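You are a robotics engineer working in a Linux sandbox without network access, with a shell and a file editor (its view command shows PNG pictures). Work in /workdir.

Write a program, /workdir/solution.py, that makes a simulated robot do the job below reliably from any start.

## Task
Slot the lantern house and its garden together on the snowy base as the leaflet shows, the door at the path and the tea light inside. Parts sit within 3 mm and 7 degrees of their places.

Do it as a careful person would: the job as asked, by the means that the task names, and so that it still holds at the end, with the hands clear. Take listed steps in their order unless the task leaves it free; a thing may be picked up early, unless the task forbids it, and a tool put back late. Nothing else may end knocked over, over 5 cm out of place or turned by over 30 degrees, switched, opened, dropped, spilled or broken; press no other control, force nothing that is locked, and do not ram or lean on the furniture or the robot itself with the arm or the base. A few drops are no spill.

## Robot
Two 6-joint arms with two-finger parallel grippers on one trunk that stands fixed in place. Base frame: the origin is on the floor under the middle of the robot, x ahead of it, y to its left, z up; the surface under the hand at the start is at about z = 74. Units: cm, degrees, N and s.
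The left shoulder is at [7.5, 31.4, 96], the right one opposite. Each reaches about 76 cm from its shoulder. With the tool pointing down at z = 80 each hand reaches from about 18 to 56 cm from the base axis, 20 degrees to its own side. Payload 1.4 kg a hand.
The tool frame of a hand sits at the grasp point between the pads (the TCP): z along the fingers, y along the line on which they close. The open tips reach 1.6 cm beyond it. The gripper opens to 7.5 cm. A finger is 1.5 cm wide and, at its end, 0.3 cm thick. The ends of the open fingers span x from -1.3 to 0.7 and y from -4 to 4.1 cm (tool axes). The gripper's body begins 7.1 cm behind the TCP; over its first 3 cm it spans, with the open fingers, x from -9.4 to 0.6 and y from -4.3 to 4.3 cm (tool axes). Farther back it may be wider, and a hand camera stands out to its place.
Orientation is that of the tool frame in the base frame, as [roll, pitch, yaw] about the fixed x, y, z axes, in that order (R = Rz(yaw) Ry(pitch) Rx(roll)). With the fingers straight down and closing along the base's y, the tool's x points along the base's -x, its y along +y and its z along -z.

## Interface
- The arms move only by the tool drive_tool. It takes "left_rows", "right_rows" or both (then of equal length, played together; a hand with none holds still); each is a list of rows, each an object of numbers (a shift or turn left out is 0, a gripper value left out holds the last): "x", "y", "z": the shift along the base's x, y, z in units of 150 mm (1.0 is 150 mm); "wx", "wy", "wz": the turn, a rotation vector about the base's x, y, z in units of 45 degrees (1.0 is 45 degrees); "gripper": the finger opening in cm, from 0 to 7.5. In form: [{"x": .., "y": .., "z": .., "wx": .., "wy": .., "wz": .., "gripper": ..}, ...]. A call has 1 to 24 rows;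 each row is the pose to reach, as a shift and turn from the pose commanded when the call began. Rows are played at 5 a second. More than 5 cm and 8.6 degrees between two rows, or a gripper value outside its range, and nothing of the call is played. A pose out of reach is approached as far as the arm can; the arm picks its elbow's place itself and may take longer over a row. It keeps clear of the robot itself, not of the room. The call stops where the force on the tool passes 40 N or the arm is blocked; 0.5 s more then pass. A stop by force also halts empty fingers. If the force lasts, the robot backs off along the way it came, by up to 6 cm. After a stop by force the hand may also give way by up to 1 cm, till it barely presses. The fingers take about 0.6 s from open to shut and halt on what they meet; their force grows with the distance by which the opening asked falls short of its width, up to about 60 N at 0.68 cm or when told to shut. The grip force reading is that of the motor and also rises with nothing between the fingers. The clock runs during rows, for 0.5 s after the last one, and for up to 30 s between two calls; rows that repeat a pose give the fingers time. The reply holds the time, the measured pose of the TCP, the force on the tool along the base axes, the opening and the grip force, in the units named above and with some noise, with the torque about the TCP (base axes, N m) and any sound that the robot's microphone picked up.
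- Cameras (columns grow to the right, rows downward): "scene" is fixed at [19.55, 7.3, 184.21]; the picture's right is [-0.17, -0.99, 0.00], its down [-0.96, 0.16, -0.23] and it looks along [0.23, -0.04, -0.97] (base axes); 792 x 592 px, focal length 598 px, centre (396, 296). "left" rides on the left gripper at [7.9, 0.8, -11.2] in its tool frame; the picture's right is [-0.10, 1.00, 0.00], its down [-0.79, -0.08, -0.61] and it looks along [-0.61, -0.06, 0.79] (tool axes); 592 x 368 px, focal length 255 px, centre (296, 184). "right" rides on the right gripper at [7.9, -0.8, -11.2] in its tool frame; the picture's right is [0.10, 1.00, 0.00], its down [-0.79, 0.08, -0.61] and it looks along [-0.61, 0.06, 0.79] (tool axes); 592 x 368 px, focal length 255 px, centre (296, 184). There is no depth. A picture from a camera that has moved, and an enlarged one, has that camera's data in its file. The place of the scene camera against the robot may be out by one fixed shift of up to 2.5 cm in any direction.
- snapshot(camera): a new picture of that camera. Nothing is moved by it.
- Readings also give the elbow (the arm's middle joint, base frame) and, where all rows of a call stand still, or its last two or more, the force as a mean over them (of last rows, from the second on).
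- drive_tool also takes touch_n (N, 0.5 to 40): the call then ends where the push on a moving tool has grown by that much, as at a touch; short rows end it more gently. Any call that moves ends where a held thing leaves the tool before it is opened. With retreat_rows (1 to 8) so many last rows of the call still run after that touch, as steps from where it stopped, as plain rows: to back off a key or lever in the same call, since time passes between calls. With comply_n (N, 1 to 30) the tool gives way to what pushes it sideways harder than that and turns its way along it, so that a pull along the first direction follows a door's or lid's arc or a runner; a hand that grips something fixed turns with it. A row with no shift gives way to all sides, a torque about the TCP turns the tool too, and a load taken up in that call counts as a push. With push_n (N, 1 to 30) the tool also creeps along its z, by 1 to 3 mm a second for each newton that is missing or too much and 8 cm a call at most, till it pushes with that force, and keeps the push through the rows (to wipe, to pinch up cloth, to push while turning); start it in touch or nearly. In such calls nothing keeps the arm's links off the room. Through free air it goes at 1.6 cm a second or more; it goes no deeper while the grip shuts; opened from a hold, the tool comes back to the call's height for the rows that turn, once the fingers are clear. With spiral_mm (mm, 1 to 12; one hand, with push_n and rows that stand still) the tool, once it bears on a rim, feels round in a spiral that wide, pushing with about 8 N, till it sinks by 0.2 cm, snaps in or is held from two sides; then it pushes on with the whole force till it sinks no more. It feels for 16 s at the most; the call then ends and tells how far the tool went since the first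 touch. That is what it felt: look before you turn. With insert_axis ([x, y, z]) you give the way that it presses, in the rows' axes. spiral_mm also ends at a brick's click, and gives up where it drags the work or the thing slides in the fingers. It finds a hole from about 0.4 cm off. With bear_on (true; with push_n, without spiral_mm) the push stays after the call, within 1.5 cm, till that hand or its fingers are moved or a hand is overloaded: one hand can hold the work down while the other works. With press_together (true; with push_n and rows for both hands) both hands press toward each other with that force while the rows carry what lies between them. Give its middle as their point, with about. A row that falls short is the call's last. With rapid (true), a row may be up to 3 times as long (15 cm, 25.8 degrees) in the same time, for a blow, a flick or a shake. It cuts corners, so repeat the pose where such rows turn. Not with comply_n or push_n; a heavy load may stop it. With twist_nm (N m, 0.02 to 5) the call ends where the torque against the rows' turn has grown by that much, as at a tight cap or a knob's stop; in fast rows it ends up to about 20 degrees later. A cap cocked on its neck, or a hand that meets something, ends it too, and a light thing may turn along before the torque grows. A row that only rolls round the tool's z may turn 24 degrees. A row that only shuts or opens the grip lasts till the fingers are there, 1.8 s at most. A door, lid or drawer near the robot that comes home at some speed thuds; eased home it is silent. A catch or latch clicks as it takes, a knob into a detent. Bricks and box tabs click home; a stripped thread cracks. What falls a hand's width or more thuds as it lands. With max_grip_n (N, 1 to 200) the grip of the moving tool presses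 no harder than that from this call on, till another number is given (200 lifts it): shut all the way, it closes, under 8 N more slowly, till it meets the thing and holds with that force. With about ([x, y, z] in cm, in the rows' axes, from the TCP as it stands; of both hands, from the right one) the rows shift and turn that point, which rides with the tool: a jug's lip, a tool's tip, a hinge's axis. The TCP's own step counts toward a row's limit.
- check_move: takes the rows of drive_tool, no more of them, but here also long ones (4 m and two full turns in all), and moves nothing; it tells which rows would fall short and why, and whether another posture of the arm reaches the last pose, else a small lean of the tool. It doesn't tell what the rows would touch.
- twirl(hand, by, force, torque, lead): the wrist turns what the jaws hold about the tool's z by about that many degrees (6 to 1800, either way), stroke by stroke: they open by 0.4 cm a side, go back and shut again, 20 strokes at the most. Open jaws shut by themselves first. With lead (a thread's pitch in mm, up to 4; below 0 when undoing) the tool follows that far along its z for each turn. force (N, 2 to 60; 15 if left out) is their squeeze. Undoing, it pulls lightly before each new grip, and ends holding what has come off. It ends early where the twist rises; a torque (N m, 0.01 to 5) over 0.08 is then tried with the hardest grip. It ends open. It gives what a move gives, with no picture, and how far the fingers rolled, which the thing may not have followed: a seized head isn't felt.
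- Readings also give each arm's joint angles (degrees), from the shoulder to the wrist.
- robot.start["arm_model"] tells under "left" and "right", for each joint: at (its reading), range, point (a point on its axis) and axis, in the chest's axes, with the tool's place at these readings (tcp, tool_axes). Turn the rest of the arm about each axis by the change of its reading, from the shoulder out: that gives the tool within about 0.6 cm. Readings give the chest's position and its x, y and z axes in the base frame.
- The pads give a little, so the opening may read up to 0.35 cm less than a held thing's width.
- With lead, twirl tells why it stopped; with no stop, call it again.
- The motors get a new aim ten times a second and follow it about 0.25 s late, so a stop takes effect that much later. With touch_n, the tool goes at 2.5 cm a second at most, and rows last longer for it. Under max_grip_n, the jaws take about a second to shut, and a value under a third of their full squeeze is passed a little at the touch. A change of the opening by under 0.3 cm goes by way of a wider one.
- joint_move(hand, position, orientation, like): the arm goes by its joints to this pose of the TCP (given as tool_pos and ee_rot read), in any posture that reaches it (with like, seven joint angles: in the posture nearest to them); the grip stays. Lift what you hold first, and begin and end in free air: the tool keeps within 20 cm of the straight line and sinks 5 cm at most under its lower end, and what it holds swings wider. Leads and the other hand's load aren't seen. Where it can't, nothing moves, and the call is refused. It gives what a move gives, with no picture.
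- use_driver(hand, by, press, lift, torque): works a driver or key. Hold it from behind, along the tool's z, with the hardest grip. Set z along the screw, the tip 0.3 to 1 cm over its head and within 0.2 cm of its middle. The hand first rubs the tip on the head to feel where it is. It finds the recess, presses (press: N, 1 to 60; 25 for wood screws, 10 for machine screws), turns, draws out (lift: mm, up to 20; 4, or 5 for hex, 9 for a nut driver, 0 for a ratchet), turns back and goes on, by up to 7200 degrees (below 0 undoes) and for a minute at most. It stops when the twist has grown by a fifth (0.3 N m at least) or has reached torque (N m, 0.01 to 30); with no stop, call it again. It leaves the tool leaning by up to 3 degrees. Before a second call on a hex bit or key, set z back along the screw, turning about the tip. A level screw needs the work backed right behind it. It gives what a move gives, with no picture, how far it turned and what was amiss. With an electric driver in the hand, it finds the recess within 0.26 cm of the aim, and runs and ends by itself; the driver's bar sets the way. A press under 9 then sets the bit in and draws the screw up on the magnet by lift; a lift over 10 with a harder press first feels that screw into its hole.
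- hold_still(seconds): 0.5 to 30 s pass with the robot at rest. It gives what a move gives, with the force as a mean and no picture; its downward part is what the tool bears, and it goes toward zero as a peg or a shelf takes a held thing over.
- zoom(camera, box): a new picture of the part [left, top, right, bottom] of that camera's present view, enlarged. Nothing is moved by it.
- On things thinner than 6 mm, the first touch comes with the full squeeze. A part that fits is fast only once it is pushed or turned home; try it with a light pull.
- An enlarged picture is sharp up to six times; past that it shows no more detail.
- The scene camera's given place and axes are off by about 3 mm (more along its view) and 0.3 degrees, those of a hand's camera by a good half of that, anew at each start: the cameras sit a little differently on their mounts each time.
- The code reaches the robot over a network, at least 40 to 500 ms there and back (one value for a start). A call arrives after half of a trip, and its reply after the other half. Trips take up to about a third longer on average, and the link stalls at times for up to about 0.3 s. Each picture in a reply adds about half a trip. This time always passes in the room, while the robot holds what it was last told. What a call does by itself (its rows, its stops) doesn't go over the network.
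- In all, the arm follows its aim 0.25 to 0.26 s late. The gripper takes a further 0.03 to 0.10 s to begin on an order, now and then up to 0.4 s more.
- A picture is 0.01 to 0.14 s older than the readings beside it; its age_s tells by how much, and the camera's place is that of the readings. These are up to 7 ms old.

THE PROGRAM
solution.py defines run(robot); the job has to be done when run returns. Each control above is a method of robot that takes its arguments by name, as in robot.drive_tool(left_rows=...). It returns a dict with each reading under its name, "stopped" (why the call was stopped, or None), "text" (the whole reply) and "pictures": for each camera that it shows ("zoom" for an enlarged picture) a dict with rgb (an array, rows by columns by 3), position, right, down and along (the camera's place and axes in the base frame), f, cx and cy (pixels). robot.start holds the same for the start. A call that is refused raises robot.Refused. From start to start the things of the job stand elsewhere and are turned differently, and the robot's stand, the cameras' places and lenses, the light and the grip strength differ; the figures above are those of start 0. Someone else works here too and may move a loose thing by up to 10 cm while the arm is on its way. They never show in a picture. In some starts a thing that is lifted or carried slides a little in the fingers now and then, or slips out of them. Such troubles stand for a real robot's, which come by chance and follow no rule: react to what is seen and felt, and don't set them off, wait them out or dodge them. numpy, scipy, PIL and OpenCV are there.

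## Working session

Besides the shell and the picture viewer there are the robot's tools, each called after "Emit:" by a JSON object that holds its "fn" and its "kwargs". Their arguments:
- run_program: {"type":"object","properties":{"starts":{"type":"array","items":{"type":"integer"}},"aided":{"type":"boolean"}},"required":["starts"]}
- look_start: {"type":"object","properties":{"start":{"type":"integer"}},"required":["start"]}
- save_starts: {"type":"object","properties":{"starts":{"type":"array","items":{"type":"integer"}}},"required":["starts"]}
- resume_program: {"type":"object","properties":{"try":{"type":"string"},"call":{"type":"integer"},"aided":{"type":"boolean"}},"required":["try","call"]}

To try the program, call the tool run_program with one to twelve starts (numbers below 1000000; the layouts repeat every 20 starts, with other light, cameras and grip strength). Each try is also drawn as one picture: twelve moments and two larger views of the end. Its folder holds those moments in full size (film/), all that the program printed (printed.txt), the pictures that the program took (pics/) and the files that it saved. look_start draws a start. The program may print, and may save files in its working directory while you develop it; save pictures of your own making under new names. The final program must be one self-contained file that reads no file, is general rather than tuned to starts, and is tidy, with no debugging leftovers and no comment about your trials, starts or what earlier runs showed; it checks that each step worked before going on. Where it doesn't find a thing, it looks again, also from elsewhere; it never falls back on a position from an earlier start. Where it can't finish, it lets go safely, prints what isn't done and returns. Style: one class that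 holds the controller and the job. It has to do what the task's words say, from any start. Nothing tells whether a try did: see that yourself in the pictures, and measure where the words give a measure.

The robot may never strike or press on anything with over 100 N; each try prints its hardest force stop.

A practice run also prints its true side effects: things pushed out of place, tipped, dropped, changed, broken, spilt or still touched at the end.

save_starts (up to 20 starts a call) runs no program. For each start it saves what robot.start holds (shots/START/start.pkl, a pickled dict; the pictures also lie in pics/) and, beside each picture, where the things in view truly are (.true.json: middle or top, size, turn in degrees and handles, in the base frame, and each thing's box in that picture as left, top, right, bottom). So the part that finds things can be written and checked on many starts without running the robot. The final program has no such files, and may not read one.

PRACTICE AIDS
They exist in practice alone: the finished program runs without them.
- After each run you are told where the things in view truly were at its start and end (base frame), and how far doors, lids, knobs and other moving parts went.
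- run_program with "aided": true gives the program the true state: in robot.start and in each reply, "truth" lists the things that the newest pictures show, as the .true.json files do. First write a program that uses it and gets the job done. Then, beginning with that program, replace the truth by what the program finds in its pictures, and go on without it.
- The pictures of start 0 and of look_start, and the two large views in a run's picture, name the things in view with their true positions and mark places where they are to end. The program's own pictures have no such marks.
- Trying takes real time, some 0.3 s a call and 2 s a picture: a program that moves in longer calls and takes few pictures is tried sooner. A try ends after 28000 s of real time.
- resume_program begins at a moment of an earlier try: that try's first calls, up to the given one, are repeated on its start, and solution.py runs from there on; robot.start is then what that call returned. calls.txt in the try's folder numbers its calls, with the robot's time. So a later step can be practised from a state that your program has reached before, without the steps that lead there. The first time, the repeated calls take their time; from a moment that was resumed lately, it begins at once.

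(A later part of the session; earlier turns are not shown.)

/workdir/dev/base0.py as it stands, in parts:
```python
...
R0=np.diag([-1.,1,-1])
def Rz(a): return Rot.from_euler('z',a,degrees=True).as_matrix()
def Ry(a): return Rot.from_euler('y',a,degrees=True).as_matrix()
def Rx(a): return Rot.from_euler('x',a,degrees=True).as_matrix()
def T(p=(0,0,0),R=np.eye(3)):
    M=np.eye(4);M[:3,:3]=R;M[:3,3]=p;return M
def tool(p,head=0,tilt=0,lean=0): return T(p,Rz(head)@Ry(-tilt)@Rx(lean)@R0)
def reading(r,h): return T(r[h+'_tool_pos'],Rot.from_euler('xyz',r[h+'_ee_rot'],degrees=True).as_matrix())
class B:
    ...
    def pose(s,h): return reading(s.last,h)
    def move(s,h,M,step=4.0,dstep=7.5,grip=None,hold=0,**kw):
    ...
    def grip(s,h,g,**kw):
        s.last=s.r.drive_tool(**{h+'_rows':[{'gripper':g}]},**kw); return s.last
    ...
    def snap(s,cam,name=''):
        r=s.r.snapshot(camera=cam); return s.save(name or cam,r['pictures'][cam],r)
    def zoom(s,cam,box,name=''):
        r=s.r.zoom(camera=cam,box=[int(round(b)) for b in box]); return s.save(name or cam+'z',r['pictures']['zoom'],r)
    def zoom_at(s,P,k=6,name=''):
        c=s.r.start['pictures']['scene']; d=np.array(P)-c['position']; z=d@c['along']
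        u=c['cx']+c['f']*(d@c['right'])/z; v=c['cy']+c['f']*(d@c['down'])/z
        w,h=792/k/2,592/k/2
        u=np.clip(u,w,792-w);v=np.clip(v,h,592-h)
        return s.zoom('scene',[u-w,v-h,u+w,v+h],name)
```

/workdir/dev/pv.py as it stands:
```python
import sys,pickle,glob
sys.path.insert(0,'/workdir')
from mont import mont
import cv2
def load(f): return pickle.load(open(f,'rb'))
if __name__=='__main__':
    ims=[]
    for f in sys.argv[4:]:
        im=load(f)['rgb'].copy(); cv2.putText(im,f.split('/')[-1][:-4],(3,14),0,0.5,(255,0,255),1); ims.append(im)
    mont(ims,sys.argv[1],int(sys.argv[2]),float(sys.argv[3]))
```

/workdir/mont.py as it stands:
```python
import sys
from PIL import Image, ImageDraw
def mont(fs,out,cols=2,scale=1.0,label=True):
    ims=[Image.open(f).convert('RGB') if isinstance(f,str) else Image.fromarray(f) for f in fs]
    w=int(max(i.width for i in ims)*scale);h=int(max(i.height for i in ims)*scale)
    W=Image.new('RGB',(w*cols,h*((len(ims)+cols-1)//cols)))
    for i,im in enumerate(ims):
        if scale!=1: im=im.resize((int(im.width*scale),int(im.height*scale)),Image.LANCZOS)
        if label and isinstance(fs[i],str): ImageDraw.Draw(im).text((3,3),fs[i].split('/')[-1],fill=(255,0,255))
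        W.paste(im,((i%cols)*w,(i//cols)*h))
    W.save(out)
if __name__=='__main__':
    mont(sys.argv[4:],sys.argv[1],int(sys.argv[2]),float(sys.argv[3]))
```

View /tmp/a.png

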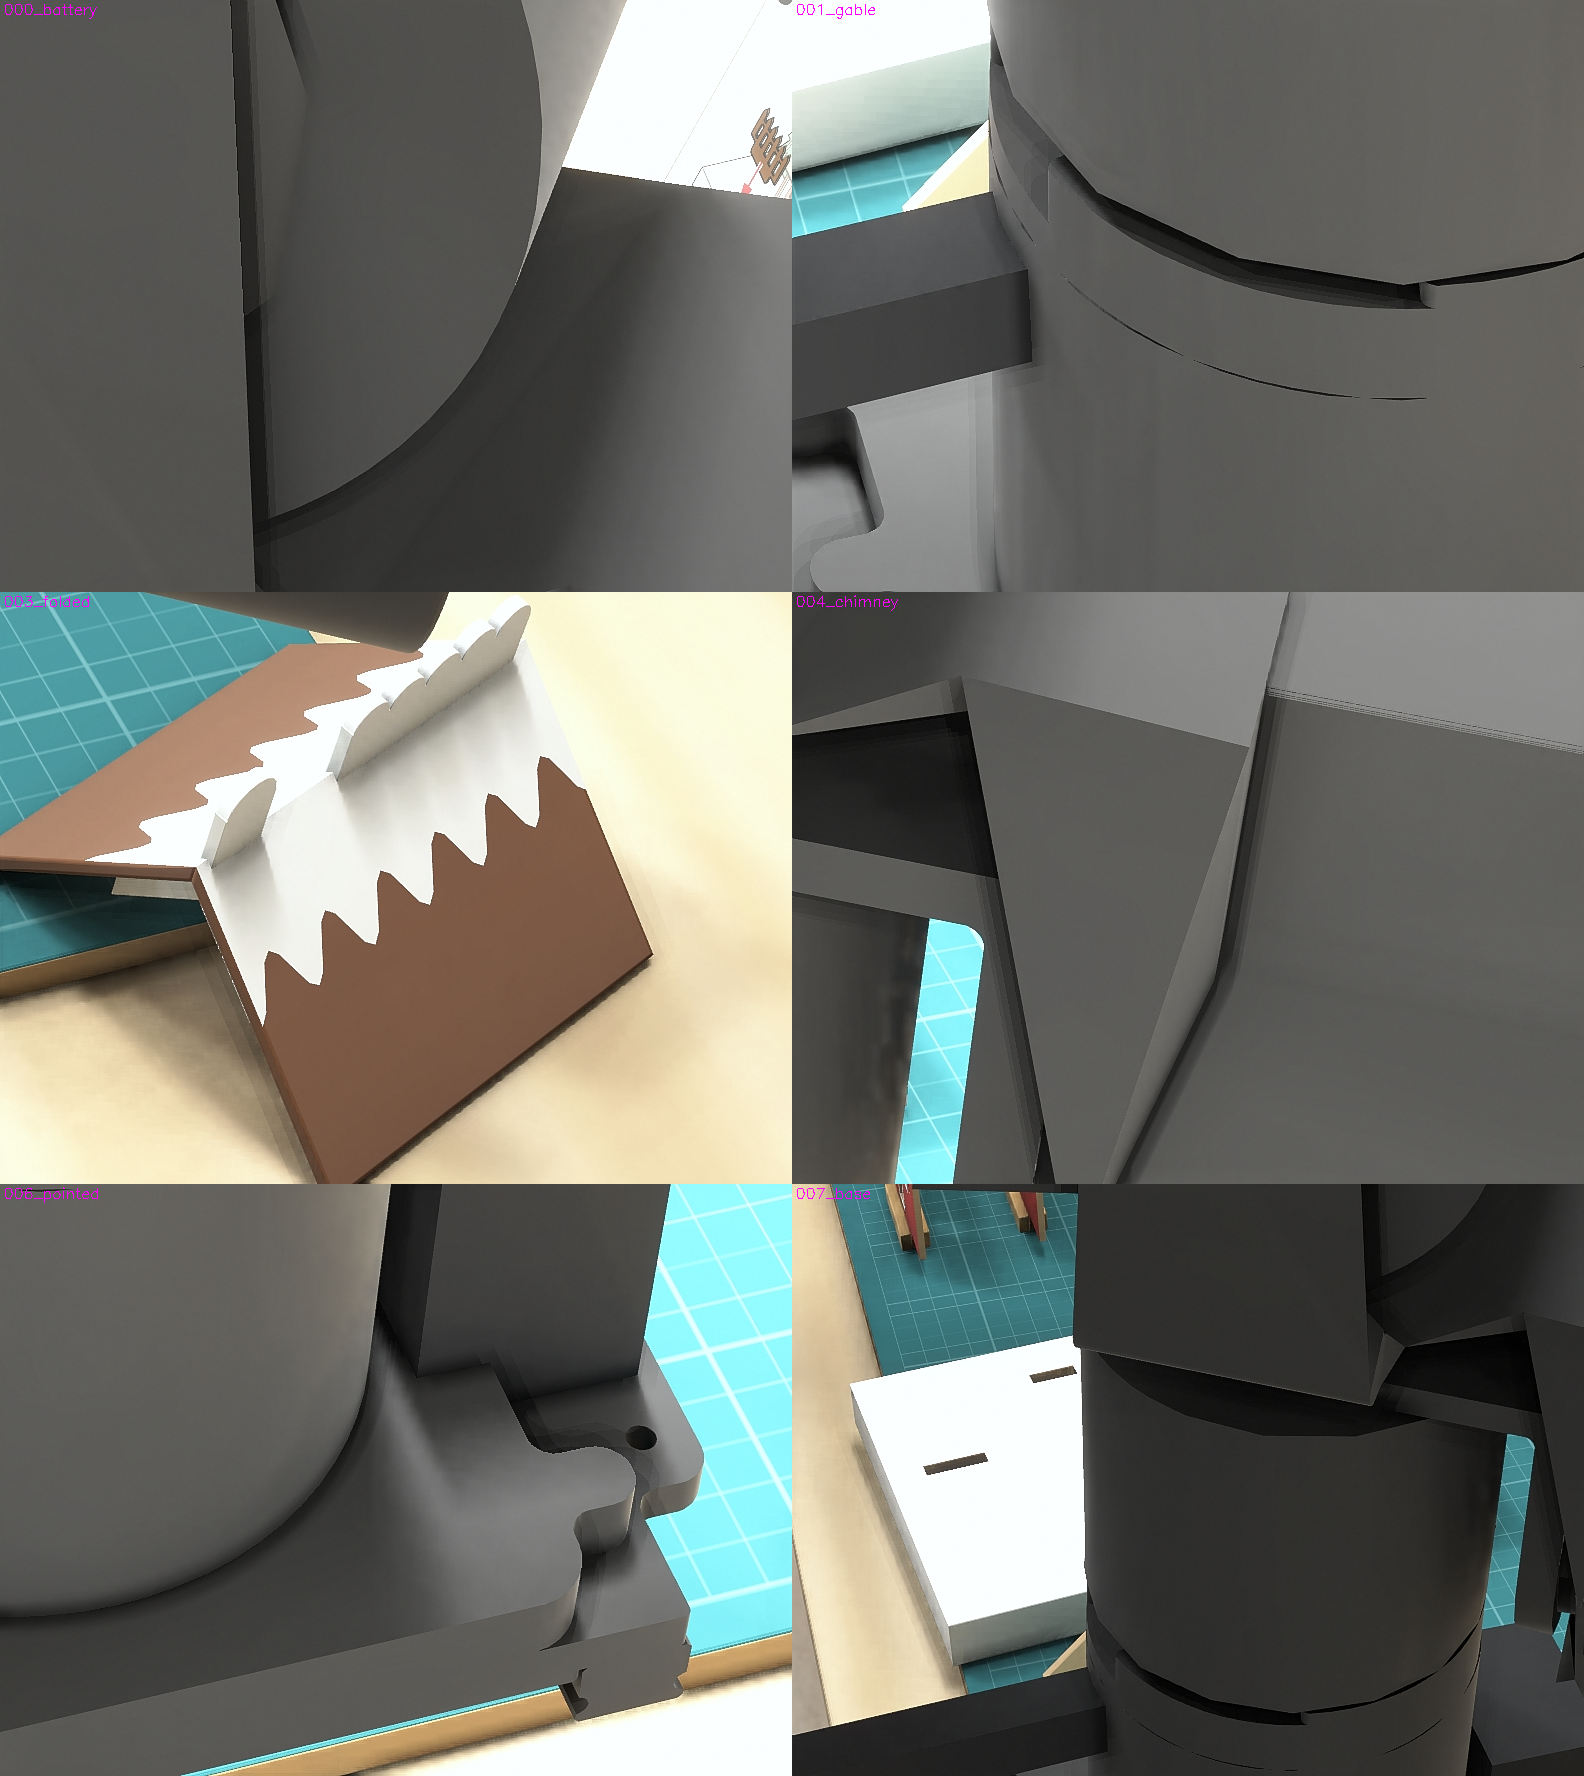

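View /tmp/b.png

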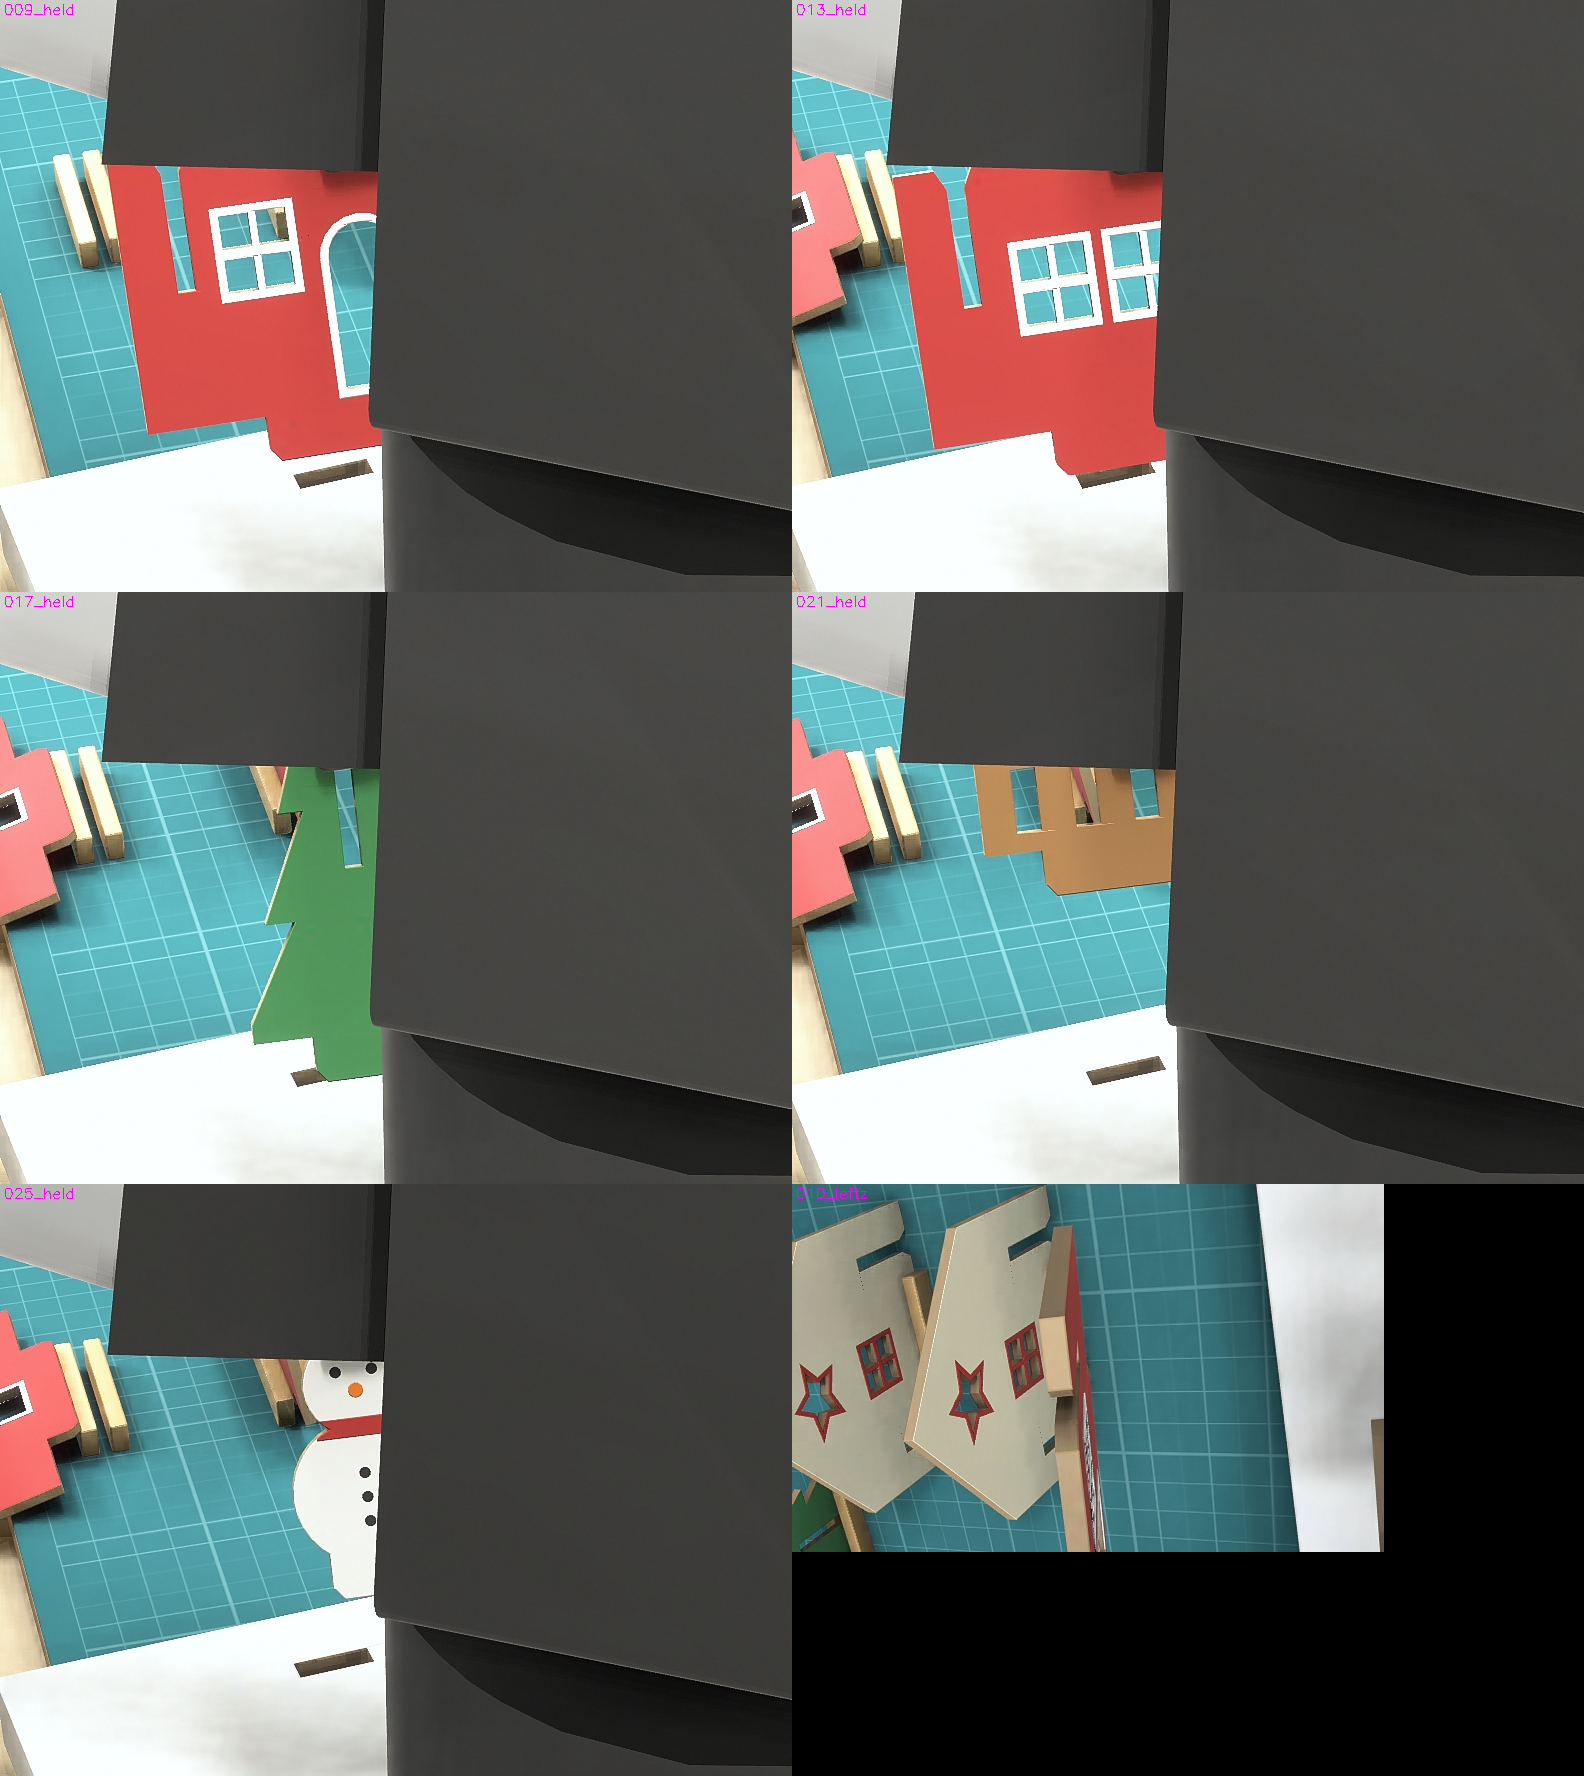

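```bash
cd /workdir; cat > solution.py <<'E'
import sys; sys.path.insert(0,'/workdir/dev')
from base0 import *
def run(robot):
    b=B(robot); tr=robot.start['truth']
    b.move('right',tool([22,-14,99],0))
    for t in tr:
        if t['name'] in('gable wall','pointed tree half','chimney','battery tea light'):
            b.zoom_at(t['centre'],6,t['name'].split()[0])
    b.zoom_at([39.5,6.3,77],3,'base')
    seen=set()
    k=0
    for t in tr:
        if t['name'] in('door wall','window wall','tabbed tree half','picket fence','snowman') and t['name'] not in seen:
            seen.add(t['name'])
            x,y,_=t['centre']; z=t['foot_top_z'][1]
            b.move('left',tool([x,y,92],-90),grip=3.0)
            b.move('left',tool([x,y,z+0.6],-90),step=2)
            r=b.grip('left',0.0,max_grip_n=20)
            r=b.move('left',tool([x,y,92],-90),step=2)
            b.move('left',tool([42,5,92],-14,0,-35))
            M=b.pose('left'); b.zoom_at(M[:3,3]+M[:3,2]*3,5.5,'held')
            b.move('left',tool([25+6*k,48,92],-90));b.move('left',tool([25+6*k,48,82],-90)); k+=1
            b.grip('left',3.0)
            b.move('left',tool([25+6*k,48,92],-90))
    for t in tr[::-1]:
        if t['name'] in('gable wall','pointed tree half') and t['name'] not in seen:
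            seen.add(t['name'])
            x,y,_=t['centre']; z=t['foot_top_z'][1]
            b.move('right',tool([x,y,95],0),grip=3.0)
            b.move('right',tool([x,y,z+0.3],0),step=2)
            r=b.grip('right',0.0,max_grip_n=20)
            r=b.move('right',tool([x,y,95],0),step=2)
            b.move('right',tool([42,-5,94],-14,0,-35))
            M=b.pose('right'); b.zoom_at(M[:3,3]+M[:3,2]*4,4.5,'held')
            b.move('right',tool([35,-42,95],0));b.move('right',tool([35,-42,84],0))
            b.grip('right',3.0)
            b.move('right',tool([35,-42,95],0))
    # roof
    b.move('right',tool([56.3,-24.3,90],21,25),grip=4)
    b.snap('right')
    b.move('right',tool([56.3,-24.3,81.8],21,25),step=2)
    b.snap('right')
    r=b.grip('right',0.0,max_grip_n=30); print(r['right_finger_gap'])
    b.move('right',tool([50,-24.3,92],21,25),step=2)
    b.move('left',tool([30,25,95],-70,30))
    for M in (tool([42,-5,94],-14,0,-35),tool([42,-5,94],76,-35,0),tool([42,-5,94],76,-60,0),tool([42,-5,100],-14,0,-85)):
        b.move('right',M)
        M=b.pose('right'); b.zoom_at(M[:3,3]+M[:3,2]*4,4,'roof')
    print(b.last['text'])
E
```

```text
(no output)
```

Emit:
{"fn": "run_program", "kwargs": {"starts": [16], "aided": true}}

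```text
start 16: the program ran to its end; ended at 149 s after 93 calls; force stops 0; side effects: none; picture: runs/005_start16/film.png
truly, at the start (base frame, cm): snowy base middle [39.5, 6.3, 76.2], turned -175.0 degrees; battery tea light middle [57.1, 26.8, 76.6], turned -151.0 degrees; door wall middle [32.5, 28.5, 78.2], turned -90.0 degrees; window wall middle [38.0, 28.5, 78.2], turned -90.0 degrees; gable wall middle [35.5, -9.5, 79.5], turned 0.0 degrees; gable wall middle [35.5, -14.7, 79.5], turned 0.0 degrees; folded roof middle [56.3, -24.3, 77.9], turned -159.0 degrees; chimney middle [58.4, 5.0, 76.9], turned -79.0 degrees; tabbed tree half middle [43.5, 33.0, 78.8], turned -90.0 degrees; pointed tree half middle [33.5, -20.2, 79.0], turned 0.0 degrees; tabbed tree half middle [43.5, 24.5, 78.8], turned -90.0 degrees; pointed tree half middle [42.0, -20.2, 79.0], turned 0.0 degrees; picket fence middle [49.5, 32.5, 76.8], turned -90.0 degrees; snowman middle [49.5, 24.0, 78.1], turned -90.0 degrees; teal project board middle [44.5, 7.0, 74.9], turned -90.0 degrees
truly, at the end (base frame, cm): snowy base middle [39.5, 6.3, 76.2], turned -175.0 degrees; battery tea light middle [57.1, 26.8, 76.6], turned -151.0 degrees; door wall middle [29.7, 45.2, 74.1], turned -89.0 degrees; window wall middle [31.9, 46.8, 77.6], turned -89.0 degrees; gable wall middle [35.5, -9.5, 79.5], turned 0.0 degrees; gable wall middle [35.5, -14.7, 79.5], turned 0.0 degrees; folded roof middle [56.3, -24.3, 77.9], turned -159.0 degrees; chimney middle [58.4, 5.0, 76.9], turned -79.0 degrees; tabbed tree half middle [43.5, 33.0, 78.8], turned -90.0 degrees; pointed tree half middle [33.5, -20.2, 79.0], turned 0.0 degrees; tabbed tree half middle [43.5,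 24.5, 78.8], turned -90.0 degrees; picket fence middle [47.2, 47.0, 74.1], turned -114.0 degrees; snowman middle [49.5, 24.0, 78.1], turned -90.0 degrees; teal project board middle [44.5, 7.0, 74.9], turned -90.0 degrees; lantern house leaflet middle [76.2, 7.9, 87.3], turned -81.0 degrees
s end (1 is at the shoulder); short by 0.7 cm and 1.0 degrees)']
    ['left hand out of reach, approached as far as the arm can: row 2 (row 2: joint 4 at its end (1 is at the shoulder); short by 1.1 cm and 5.0 degrees)']
    ['left hand out of reach, approached as far as the arm can: row 5 (row 5: joint 6 at its end (1 is at the shoulder); short by 3.9 cm and 7.0 degrees)']
    ['right hand out of reach, approached as far as the arm can: row 2 (row 2: joint 4 at its end (1 is at the shoulder); short by 0.6 cm and 1.0 degrees)']
    ['right hand out of reach, approached as far as the arm can: row 9 (row 9: joint 4 at its end (1 is at the shoulder); short by 1.4 cm and 2.0 degrees)']
    ['right hand out of reach, approached as far as the arm can: row 5 (row 5: joint 4 at its end (1 is at the shoulder); short by 0.4 cm and 1.0 degrees)']
    ['right hand out of reach, approached as far as the arm can: row 10 (row 10: joint 4 at its end (1 is at the shoulder); short by 3.5 cm and 4.0 degrees)']
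0.01
    ['right hand out of reach, approached as far as the arm can: row 8 (row 8: joint 4 at its end (1 is at the shoulder); short by 2.2 cm and 6.0 degrees)']
    ['right hand out of reach, approached as far as the arm can: row 1 (row 1: joint 4 at its end (1 is at the shoulder); short by 0.1 cm and 6.0 degrees)']
    ['right hand out of reach, approached as far as the arm can: row 1 (row 1: joint 4 at its end (1 is at the shoulder); short by 0.1 cm and 6.0 degrees)']
    ['right hand out of reach, approached as far as the arm can: row 8 (row 8: the arm would meet the other arm; short by 0.2 cm and 4.0 degrees)']
clock: 148.3
left_tool_pos: [37.52, 9.64, 94.87]
left_ee_rot: [155.6, 14.1, 80.6]
left_force: [0.1, 0.7, -0.2]
left_ft_torque: [0.0, 0.02, 0.01]
left_finger_gap: 3.02
left_grip_force: 0.1
left_joint angles: [38.8, 3.2, 0.0, 112.4, 36.4, 90.5, -57.7]
left_elbow: [8.84, 27.75, 122.38]
right_tool_pos: [42.68, -11.2, 97.38]
right_ee_rot: [-149.3, 47.8, 174.6]
right_force: [1.1, 1.0, 0.5]
right_ft_torque: [0.0, 0.0, -0.01]
right_finger_gap: 0.01
right_grip_force: 29.9
right_joint angles: [43.1, 30.1, 0.0, 76.5, 69.6, 144.6, 60.4]
right_elbow: [17.13, -19.27, 118.81]
right hand out of reach, approached as far as the arm can: row 8 (row 8: the arm would meet the other arm; short by 0.2 cm and 4.0 degrees)
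right joints allow a turn about the tool's z of: [50.0, 0.0]
chest position: [0.02, 0.01, 96.01]
chest axes: [[1.0, 0.0, 0.0], [0.0, 1.0, 0.0], [0.0, 0.0, 1.0]]
```

```bash
cd /workdir/runs/005_start16; ls *.pkl | tr '\n' ' '; head -12 printed.txt | cut -c1-200; python3 /workdir/dev/pv.py /tmp/a.png 3 0.8 000*.pkl 002*.pkl 003*.pkl 004*.pkl 005*.pkl 006*.pkl 007*.pkl 008*.pkl 009*.pkl
```

```text
000_battery.pkl 001_gable.pkl 002_gable.pkl 003_chimney.pkl 004_pointed.pkl 005_pointed.pkl 006_base.pkl 007_held.pkl 008_held.pkl 009_held.pkl 010_held.pkl 011_held.pkl 012_held.pkl 013_held.pkl 014_right.pkl 015_right.pkl 016_roof.pkl 017_roof.pkl 018_roof.pkl 019_roof.pkl     ['left hand out of reach, approached as far as the arm can: row 12 (row 12: joint 6 at its end (1 is at the shoulder); short by 1.9 cm and 3.0 degrees)']
    ['left hand out of reach, approached as far as the arm can: row 4 (row 4: joint 4 at its end (1 is at the shoulder); short by 2.4 cm and 7.0 degrees)']
    ['left hand out of reach, approached as far as the arm can: row 6 (row 6: joint 6 at its end (1 is at the shoulder); short by 0.7 cm and 1.0 degrees)']
    ['left hand out of reach, approached as far as the arm can: row 2 (row 2: joint 4 at its end (1 is at the shoulder); short by 1.1 cm and 5.0 degrees)']
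    ['left hand out of reach, approached as far as the arm can: row 5 (row 5: joint 6 at its end (1 is at the shoulder); short by 3.9 cm and 7.0 degrees)']
    ['right hand out of reach, approached as far as the arm can: row 2 (row 2: joint 4 at its end (1 is at the shoulder); short by 0.6 cm and 1.0 degrees)']
    ['right hand out of reach, approached as far as the arm can: row 9 (row 9: joint 4 at its end (1 is at the shoulder); short by 1.4 cm and 2.0 degrees)']
    ['right hand out of reach, approached as far as the arm can: row 5 (row 5: joint 4 at its end (1 is at the shoulder); short by 0.4 cm and 1.0 degrees)']
    ['right hand out of reach, approached as far as the arm can: row 10 (row 10: joint 4 at its end (1 is at the shoulder); short by 3.5 cm and 4.0 degrees)']
0.01
    ['right hand out of reach, approached as far as the arm can: row 8 (row 8: joint 4 at its end (1 is at the shoulder); short by 2.2 cm and 6.0 degrees)']
    ['right hand out of reach, approached as far as the arm can: row 1 (row 1: joint 4 at its end (1 is at the shoulder); short by 0.1 cm and 6.0 degrees)']
```

View /tmp/a.png

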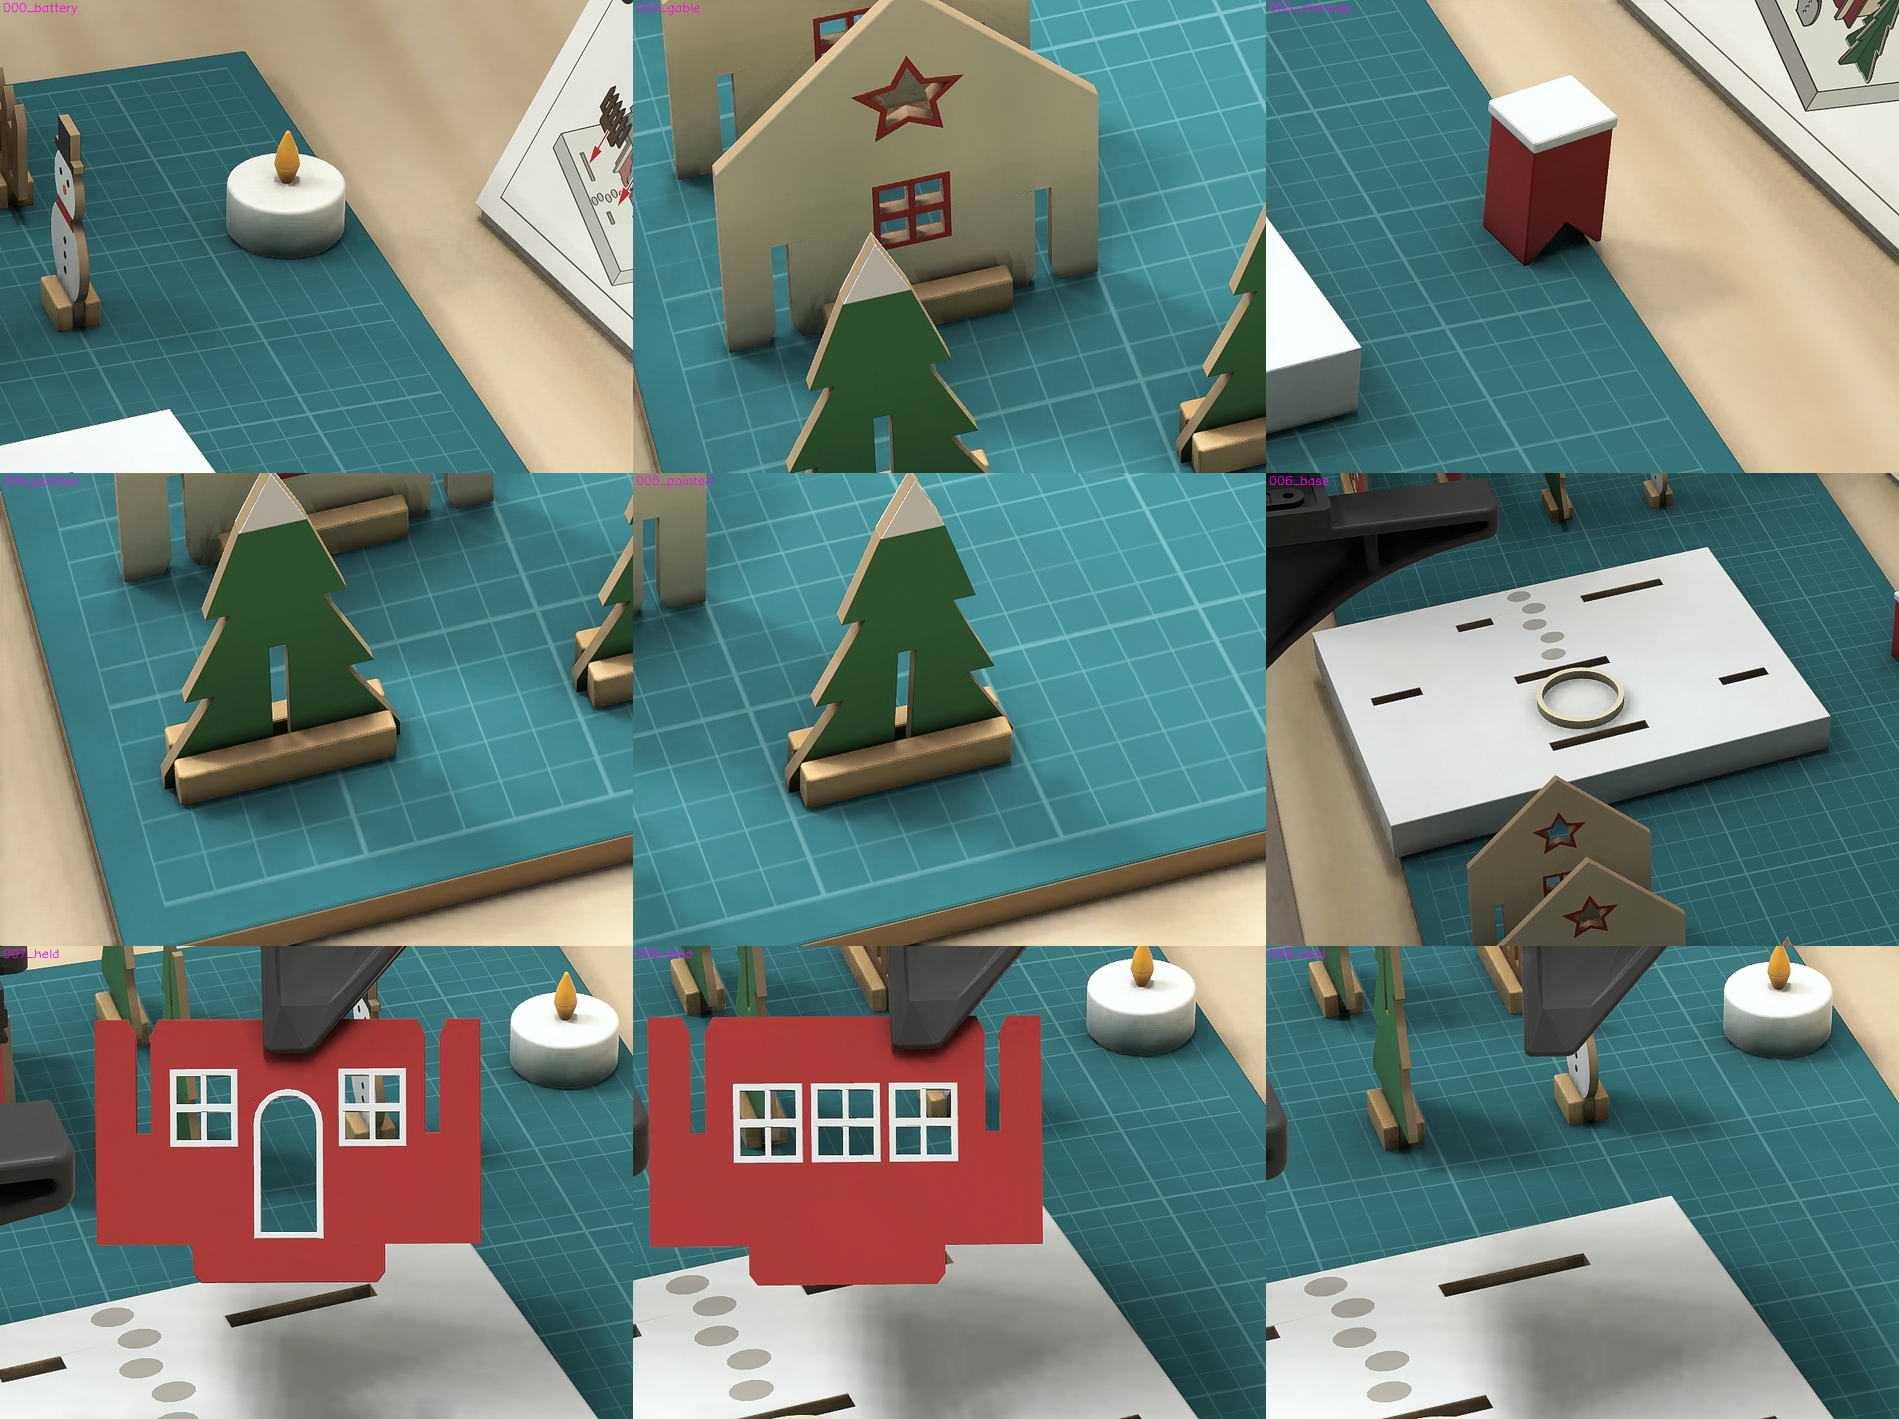

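```bash
cd /workdir; cat >> dev/base0.py <<'E'

SIDE={'left':1,'right':-1}
LIM=np.array([[-148,173],[-88,118],[20,175],[-88,88],[2,178],[-118,118]])
def fk(h,q):
    s=SIDE[h]; phi=-s*q[0]; el=np.radians(103.78-q[1]-q[2]); a=180-q[1]-q[2]-q[3]
    r=2+26.4*np.sin(np.radians(q[1]))+25.225*np.cos(el)+7.4*np.sin(np.radians(a))
    z=96+26.4*np.cos(np.radians(q[1]))+25.225*np.sin(el)-7.4*np.cos(np.radians(a))
    R=Rz(phi)@Ry(-a)@Rx(s*(q[4]-90))@Rz(s*q[5])@R0
    return T(np.array([6,30*s,z])+Rz(phi)@[r,0,0]+R@[4.4,0,16.63],R)
def ik(h,M):
    s=SIDE[h]; R=M[:3,:3]; W=M[:3,3]-R@[4.4,0,16.63]-[6,30*s,96]
    phi=np.degrees(np.arctan2(W[1],W[0]))
    na,lam,rho=Rot.from_matrix(Rz(-phi)@R@R0).as_euler('YXZ',degrees=True); a=-na
    r=np.hypot(W[0],W[1])-2-7.4*np.sin(np.radians(a)); z=W[2]+7.4*np.cos(np.radians(a))
    d=np.hypot(r,z); c=(d*d-26.4**2-25.225**2)/(2*26.4*25.225)
    if abs(c)>1: return None
    b=np.arccos(c); q2=90-np.degrees(np.arctan2(z,r)+np.arctan2(25.225*np.sin(b),26.4+25.225*np.cos(b)))
    q4=13.78+np.degrees(b)
    return np.array([-s*phi,q2,q4,180-a-q2-q4,90+s*lam,s*rho])
def margin(h,M):
    q=ik(h,M)
    return -99 if q is None else min((q-LIM[:,0]).min(),(LIM[:,1]-q).min())
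def jmove(s,h,M):
    q=ik(h,M); assert margin(h,M)>0,(h,M,q)
    s.last=s.r.joint_move(hand=h,position=M[:3,3].tolist(),orientation=Rot.from_matrix(M[:3,:3]).as_euler('xyz',degrees=True).tolist(),like=np.insert(q,2,0).tolist())
    s.cmd[h]=M.copy()
    if s.last['stopped']: print('STOP',s.last['stopped']); s.cmd[h]=s.pose(h)
    return s.last
B.jmove=jmove
E
python3 - <<'E'
import sys; sys.path.insert(0,'/workdir/dev')
from base0 import *
np.set_printoptions(precision=2,suppress=True)
for s in (0,3,7):
    d=pickle.load(open(f'/workdir/shots/{s}/start.pkl','rb'))
    for h in SIDE:
        q=np.delete(d['arm_model'][h]['at'],2); M=reading(d,h)
        print(ik(h,M)-q, (fk(h,q)-M)[:3,3])
for M in [tool([42,5,92],-14,0,-35),tool([45,5,88],-14,0,-35),tool([30,44,88],-30),tool([30,44,80],-30)]: print(ik('left',M))
for M in [tool([42,-8,88],-14,0,-35),tool([42,-8,88],-14,0,-20),tool([42,-8,88],-14,10,-30),tool([35,-40,85],0),tool([56.3,-24.3,88],21,25),tool([50,-10,90],-14,20,-35),tool([45,-20,92],76,-20),tool([45,-20,92],-104,20),tool([45,-20,92],-104,50),tool([45,-20,92],-104,70),tool([50,-30,95],-14,10,-70)]: print(ik('right',M))
E
```

```text
[-0.01 -0.03  0.02 -0.04 -0.02 -0.05] [-0.01 -0.01  0.  ]
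[ 0.01 -0.02  0.07 -0.05  0.05  0.01] [0.01 0.01 0.02]
[ 0.01  0.    0.01 -0.01 -0.02 -0.02] [0.   0.01 0.  ]
[-0.05 -0.01  0.05 -0.06 -0.03 -0.1 ] [-0.01  0.02  0.02]
[-0.03 -0.03  0.    0.01 -0.02 -0.05] [ 0.01 -0.   -0.01]
[ 0.02  0.01 -0.01  0.01  0.05 -0.01] [0.   0.   0.01]
[21.54 42.93 66.17 65.65 55.35  9.18]
[20.24 52.6  58.08 64.96 55.24  7.61]
[-22.99  10.93 115.94  53.13  90.   -52.99]
[-22.99  20.6  124.58  34.82  90.   -52.99]
None
[ 32.42  68.01  24.58 102.18 103.64  48.2 ]
None
[-16.67  22.97 107.37  49.66  90.   -16.67]
[  5.55  42.18  70.45  43.17  83.53 -14.06]
None
[ 25.27  49.9   53.14  89.94 105.35 -48.98]
[ 16.29  35.05  71.46  83.89 107.18 121.87]
[ 25.35  61.94  33.76 121.38 126.32 141.91]
None
None
```

```bash
cd /workdir; cat > solution.py <<'E'
import sys; sys.path.insert(0,'/workdir/dev')
from base0 import *
def run(robot):
    b=B(robot); tr=robot.start['truth']
    b.jmove('right',tool([22,-14,97],0))
    seen=set()
    k=0
    for t in tr:
        if t['name'] in('tabbed tree half','picket fence','snowman') and t['name'] not in seen:
            seen.add(t['name'])
            x,y,_=t['centre']; z=t['foot_top_z'][1]
            b.jmove('left',tool([x,y,88],-90))
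            b.move('left',tool([x,y,z+0.9],-90),step=2,grip=3)
            r=b.grip('left',0.0,max_grip_n=20)
            r=b.move('left',tool([x,y,88],-90),step=2)
            b.jmove('left',tool([42,5,92],-14,0,-35))
            M=b.pose('left'); b.zoom_at(M[:3,3]+M[:3,2]*4,5.5,'held')
            b.jmove('left',tool([25+6*k,46,88],-30));b.move('left',tool([25+6*k,46,82],-30)); k+=1
            b.grip('left',3.0)
            b.move('left',tool([25+6*k,46,88],-30))
    # roof
    b.jmove('right',tool([56.3,-24.3,90],21,25)); b.grip('right',4)
    b.snap('right')
    b.move('right',tool([56.3,-24.3,82.0],21,25),step=2)
    b.snap('right')
    r=b.grip('right',0.0,max_grip_n=30); print(r['right_finger_gap'])
    b.move('right',tool([56,-24.3,92],21,25),step=2)
    b.snap('right')
    b.jmove('right',tool([42,-10,96],-14,25))
    M=b.pose('right'); b.zoom_at(M[:3,3]+[0,0,-4],4,'roof')
    b.jmove('left',tool([36,16,90],-70,55)); b.grip('left',7.5)
    for M in (tool([42,-10,99],-14,25),tool([42,-10,99],50,25),tool([38,-10,99],100,25),tool([42,-10,99],-14,25,30)):
        if margin('right',M)<1: print('skip'); continue
        b.jmove('right',M)
        c=b.snap('left'); P=M[:3,3]+[0,0,-4]; d=P-c['position']; z=d@c['along']; u=296+c['f']*(d@c['right'])/z; v=184+c['f']*(d@c['down'])/z
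        b.zoom('left',[u-90,max(0,v-56),u+90,max(0,v-56)+112],'roofl')
E
```

```text
(no output)
```

Emit:
{"fn": "run_program", "kwargs": {"starts": [16], "aided": true}}

```text
start 16: the program ran to its end; ended at 68 s after 55 calls; force stops 0; side effects: lantern roof is still touched; picture: runs/006_start16/film.png
truly, at the start (base frame, cm): snowy base middle [39.5, 6.3, 76.2], turned -175.0 degrees; battery tea light middle [57.1, 26.8, 76.6], turned -151.0 degrees; door wall middle [32.5, 28.5, 78.2], turned -90.0 degrees; window wall middle [38.0, 28.5, 78.2], turned -90.0 degrees; gable wall middle [35.5, -9.5, 79.5], turned 0.0 degrees; gable wall middle [35.5, -14.7, 79.5], turned 0.0 degrees; folded roof middle [56.3, -24.3, 77.9], turned -159.0 degrees; chimney middle [58.4, 5.0, 76.9], turned -79.0 degrees; tabbed tree half middle [43.5, 33.0, 78.8], turned -90.0 degrees; pointed tree half middle [33.5, -20.2, 79.0], turned 0.0 degrees; tabbed tree half middle [43.5, 24.5, 78.8], turned -90.0 degrees; pointed tree half middle [42.0, -20.2, 79.0], turned 0.0 degrees; picket fence middle [49.5, 32.5, 76.8], turned -90.0 degrees; snowman middle [49.5, 24.0, 78.1], turned -90.0 degrees; teal project board middle [44.5, 7.0, 74.9], turned -90.0 degrees
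truly, at the end (base frame, cm): snowy base middle [39.5, 6.3, 76.2], turned -175.0 degrees; battery tea light middle [57.1, 26.8, 76.6], turned -151.0 degrees; door wall middle [32.5, 28.5, 78.2], turned -90.0 degrees; window wall middle [38.0, 28.5, 78.2], turned -90.0 degrees; gable wall middle [35.5, -9.5, 79.5], turned 0.0 degrees; gable wall middle [35.5, -14.7, 79.5], turned 0.0 degrees; folded roof middle [42.3, -9.2, 94.4], turned 178.0 degrees; chimney middle [58.4, 5.0, 76.9], turned -79.0 degrees; tabbed tree half middle [35.5, 20.5, 75.0], turned -131.0 degrees; pointed tree half middle [33.5, -20.2, 79.0], turned 0.0 degrees; tabbed tree half middle [43.4, 21.7, 78.7], turned -91.0 degrees; pointed tree half middle [42.0, -20.2, 79.0], turned 0.0 degrees; picket fence middle [31.0, 45.7, 75.9], turned -33.0 degrees; snowman middle [37.1, 45.6, 77.2], turned -33.0 degrees; teal project board middle [44.5, 7.0, 74.9], turned -90.0 degrees; lantern house leaflet middle [76.2, 7.9, 87.3], turned -81.0 degrees
STOP stopped (left hand): the held thing left the tool; the commanded pose is now the measured one
0.22
```

```bash
cd /workdir/runs/006_start16; ls *.pkl | tr '\n' ' '; head -12 calls.txt; python3 /workdir/dev/pv.py /tmp/a.png 3 0.8 001*.pkl 002*.pkl 006*.pkl 004*.pkl 005*.pkl *roofl.pkl
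```

```text
000_held.pkl 001_held.pkl 002_held.pkl 003_right.pkl 004_right.pkl 005_right.pkl 006_roof.pkl 007_left.pkl 008_roofl.pkl 009_left.pkl 010_roofl.pkl 011_left.pkl 012_roofl.pkl 013_left.pkl 014_roofl.pkl 1 1.1 s joint_move
2 2.5 s joint_move
3 3.9 s drive_tool
4 6.8 s drive_tool
5 8.1 s drive_tool
6 9.9 s joint_move
7 10.1 s zoom
8 11.9 s joint_move
9 13.0 s drive_tool
10 14.2 s drive_tool
11 15.6 s drive_tool
12 16.9 s joint_move
```

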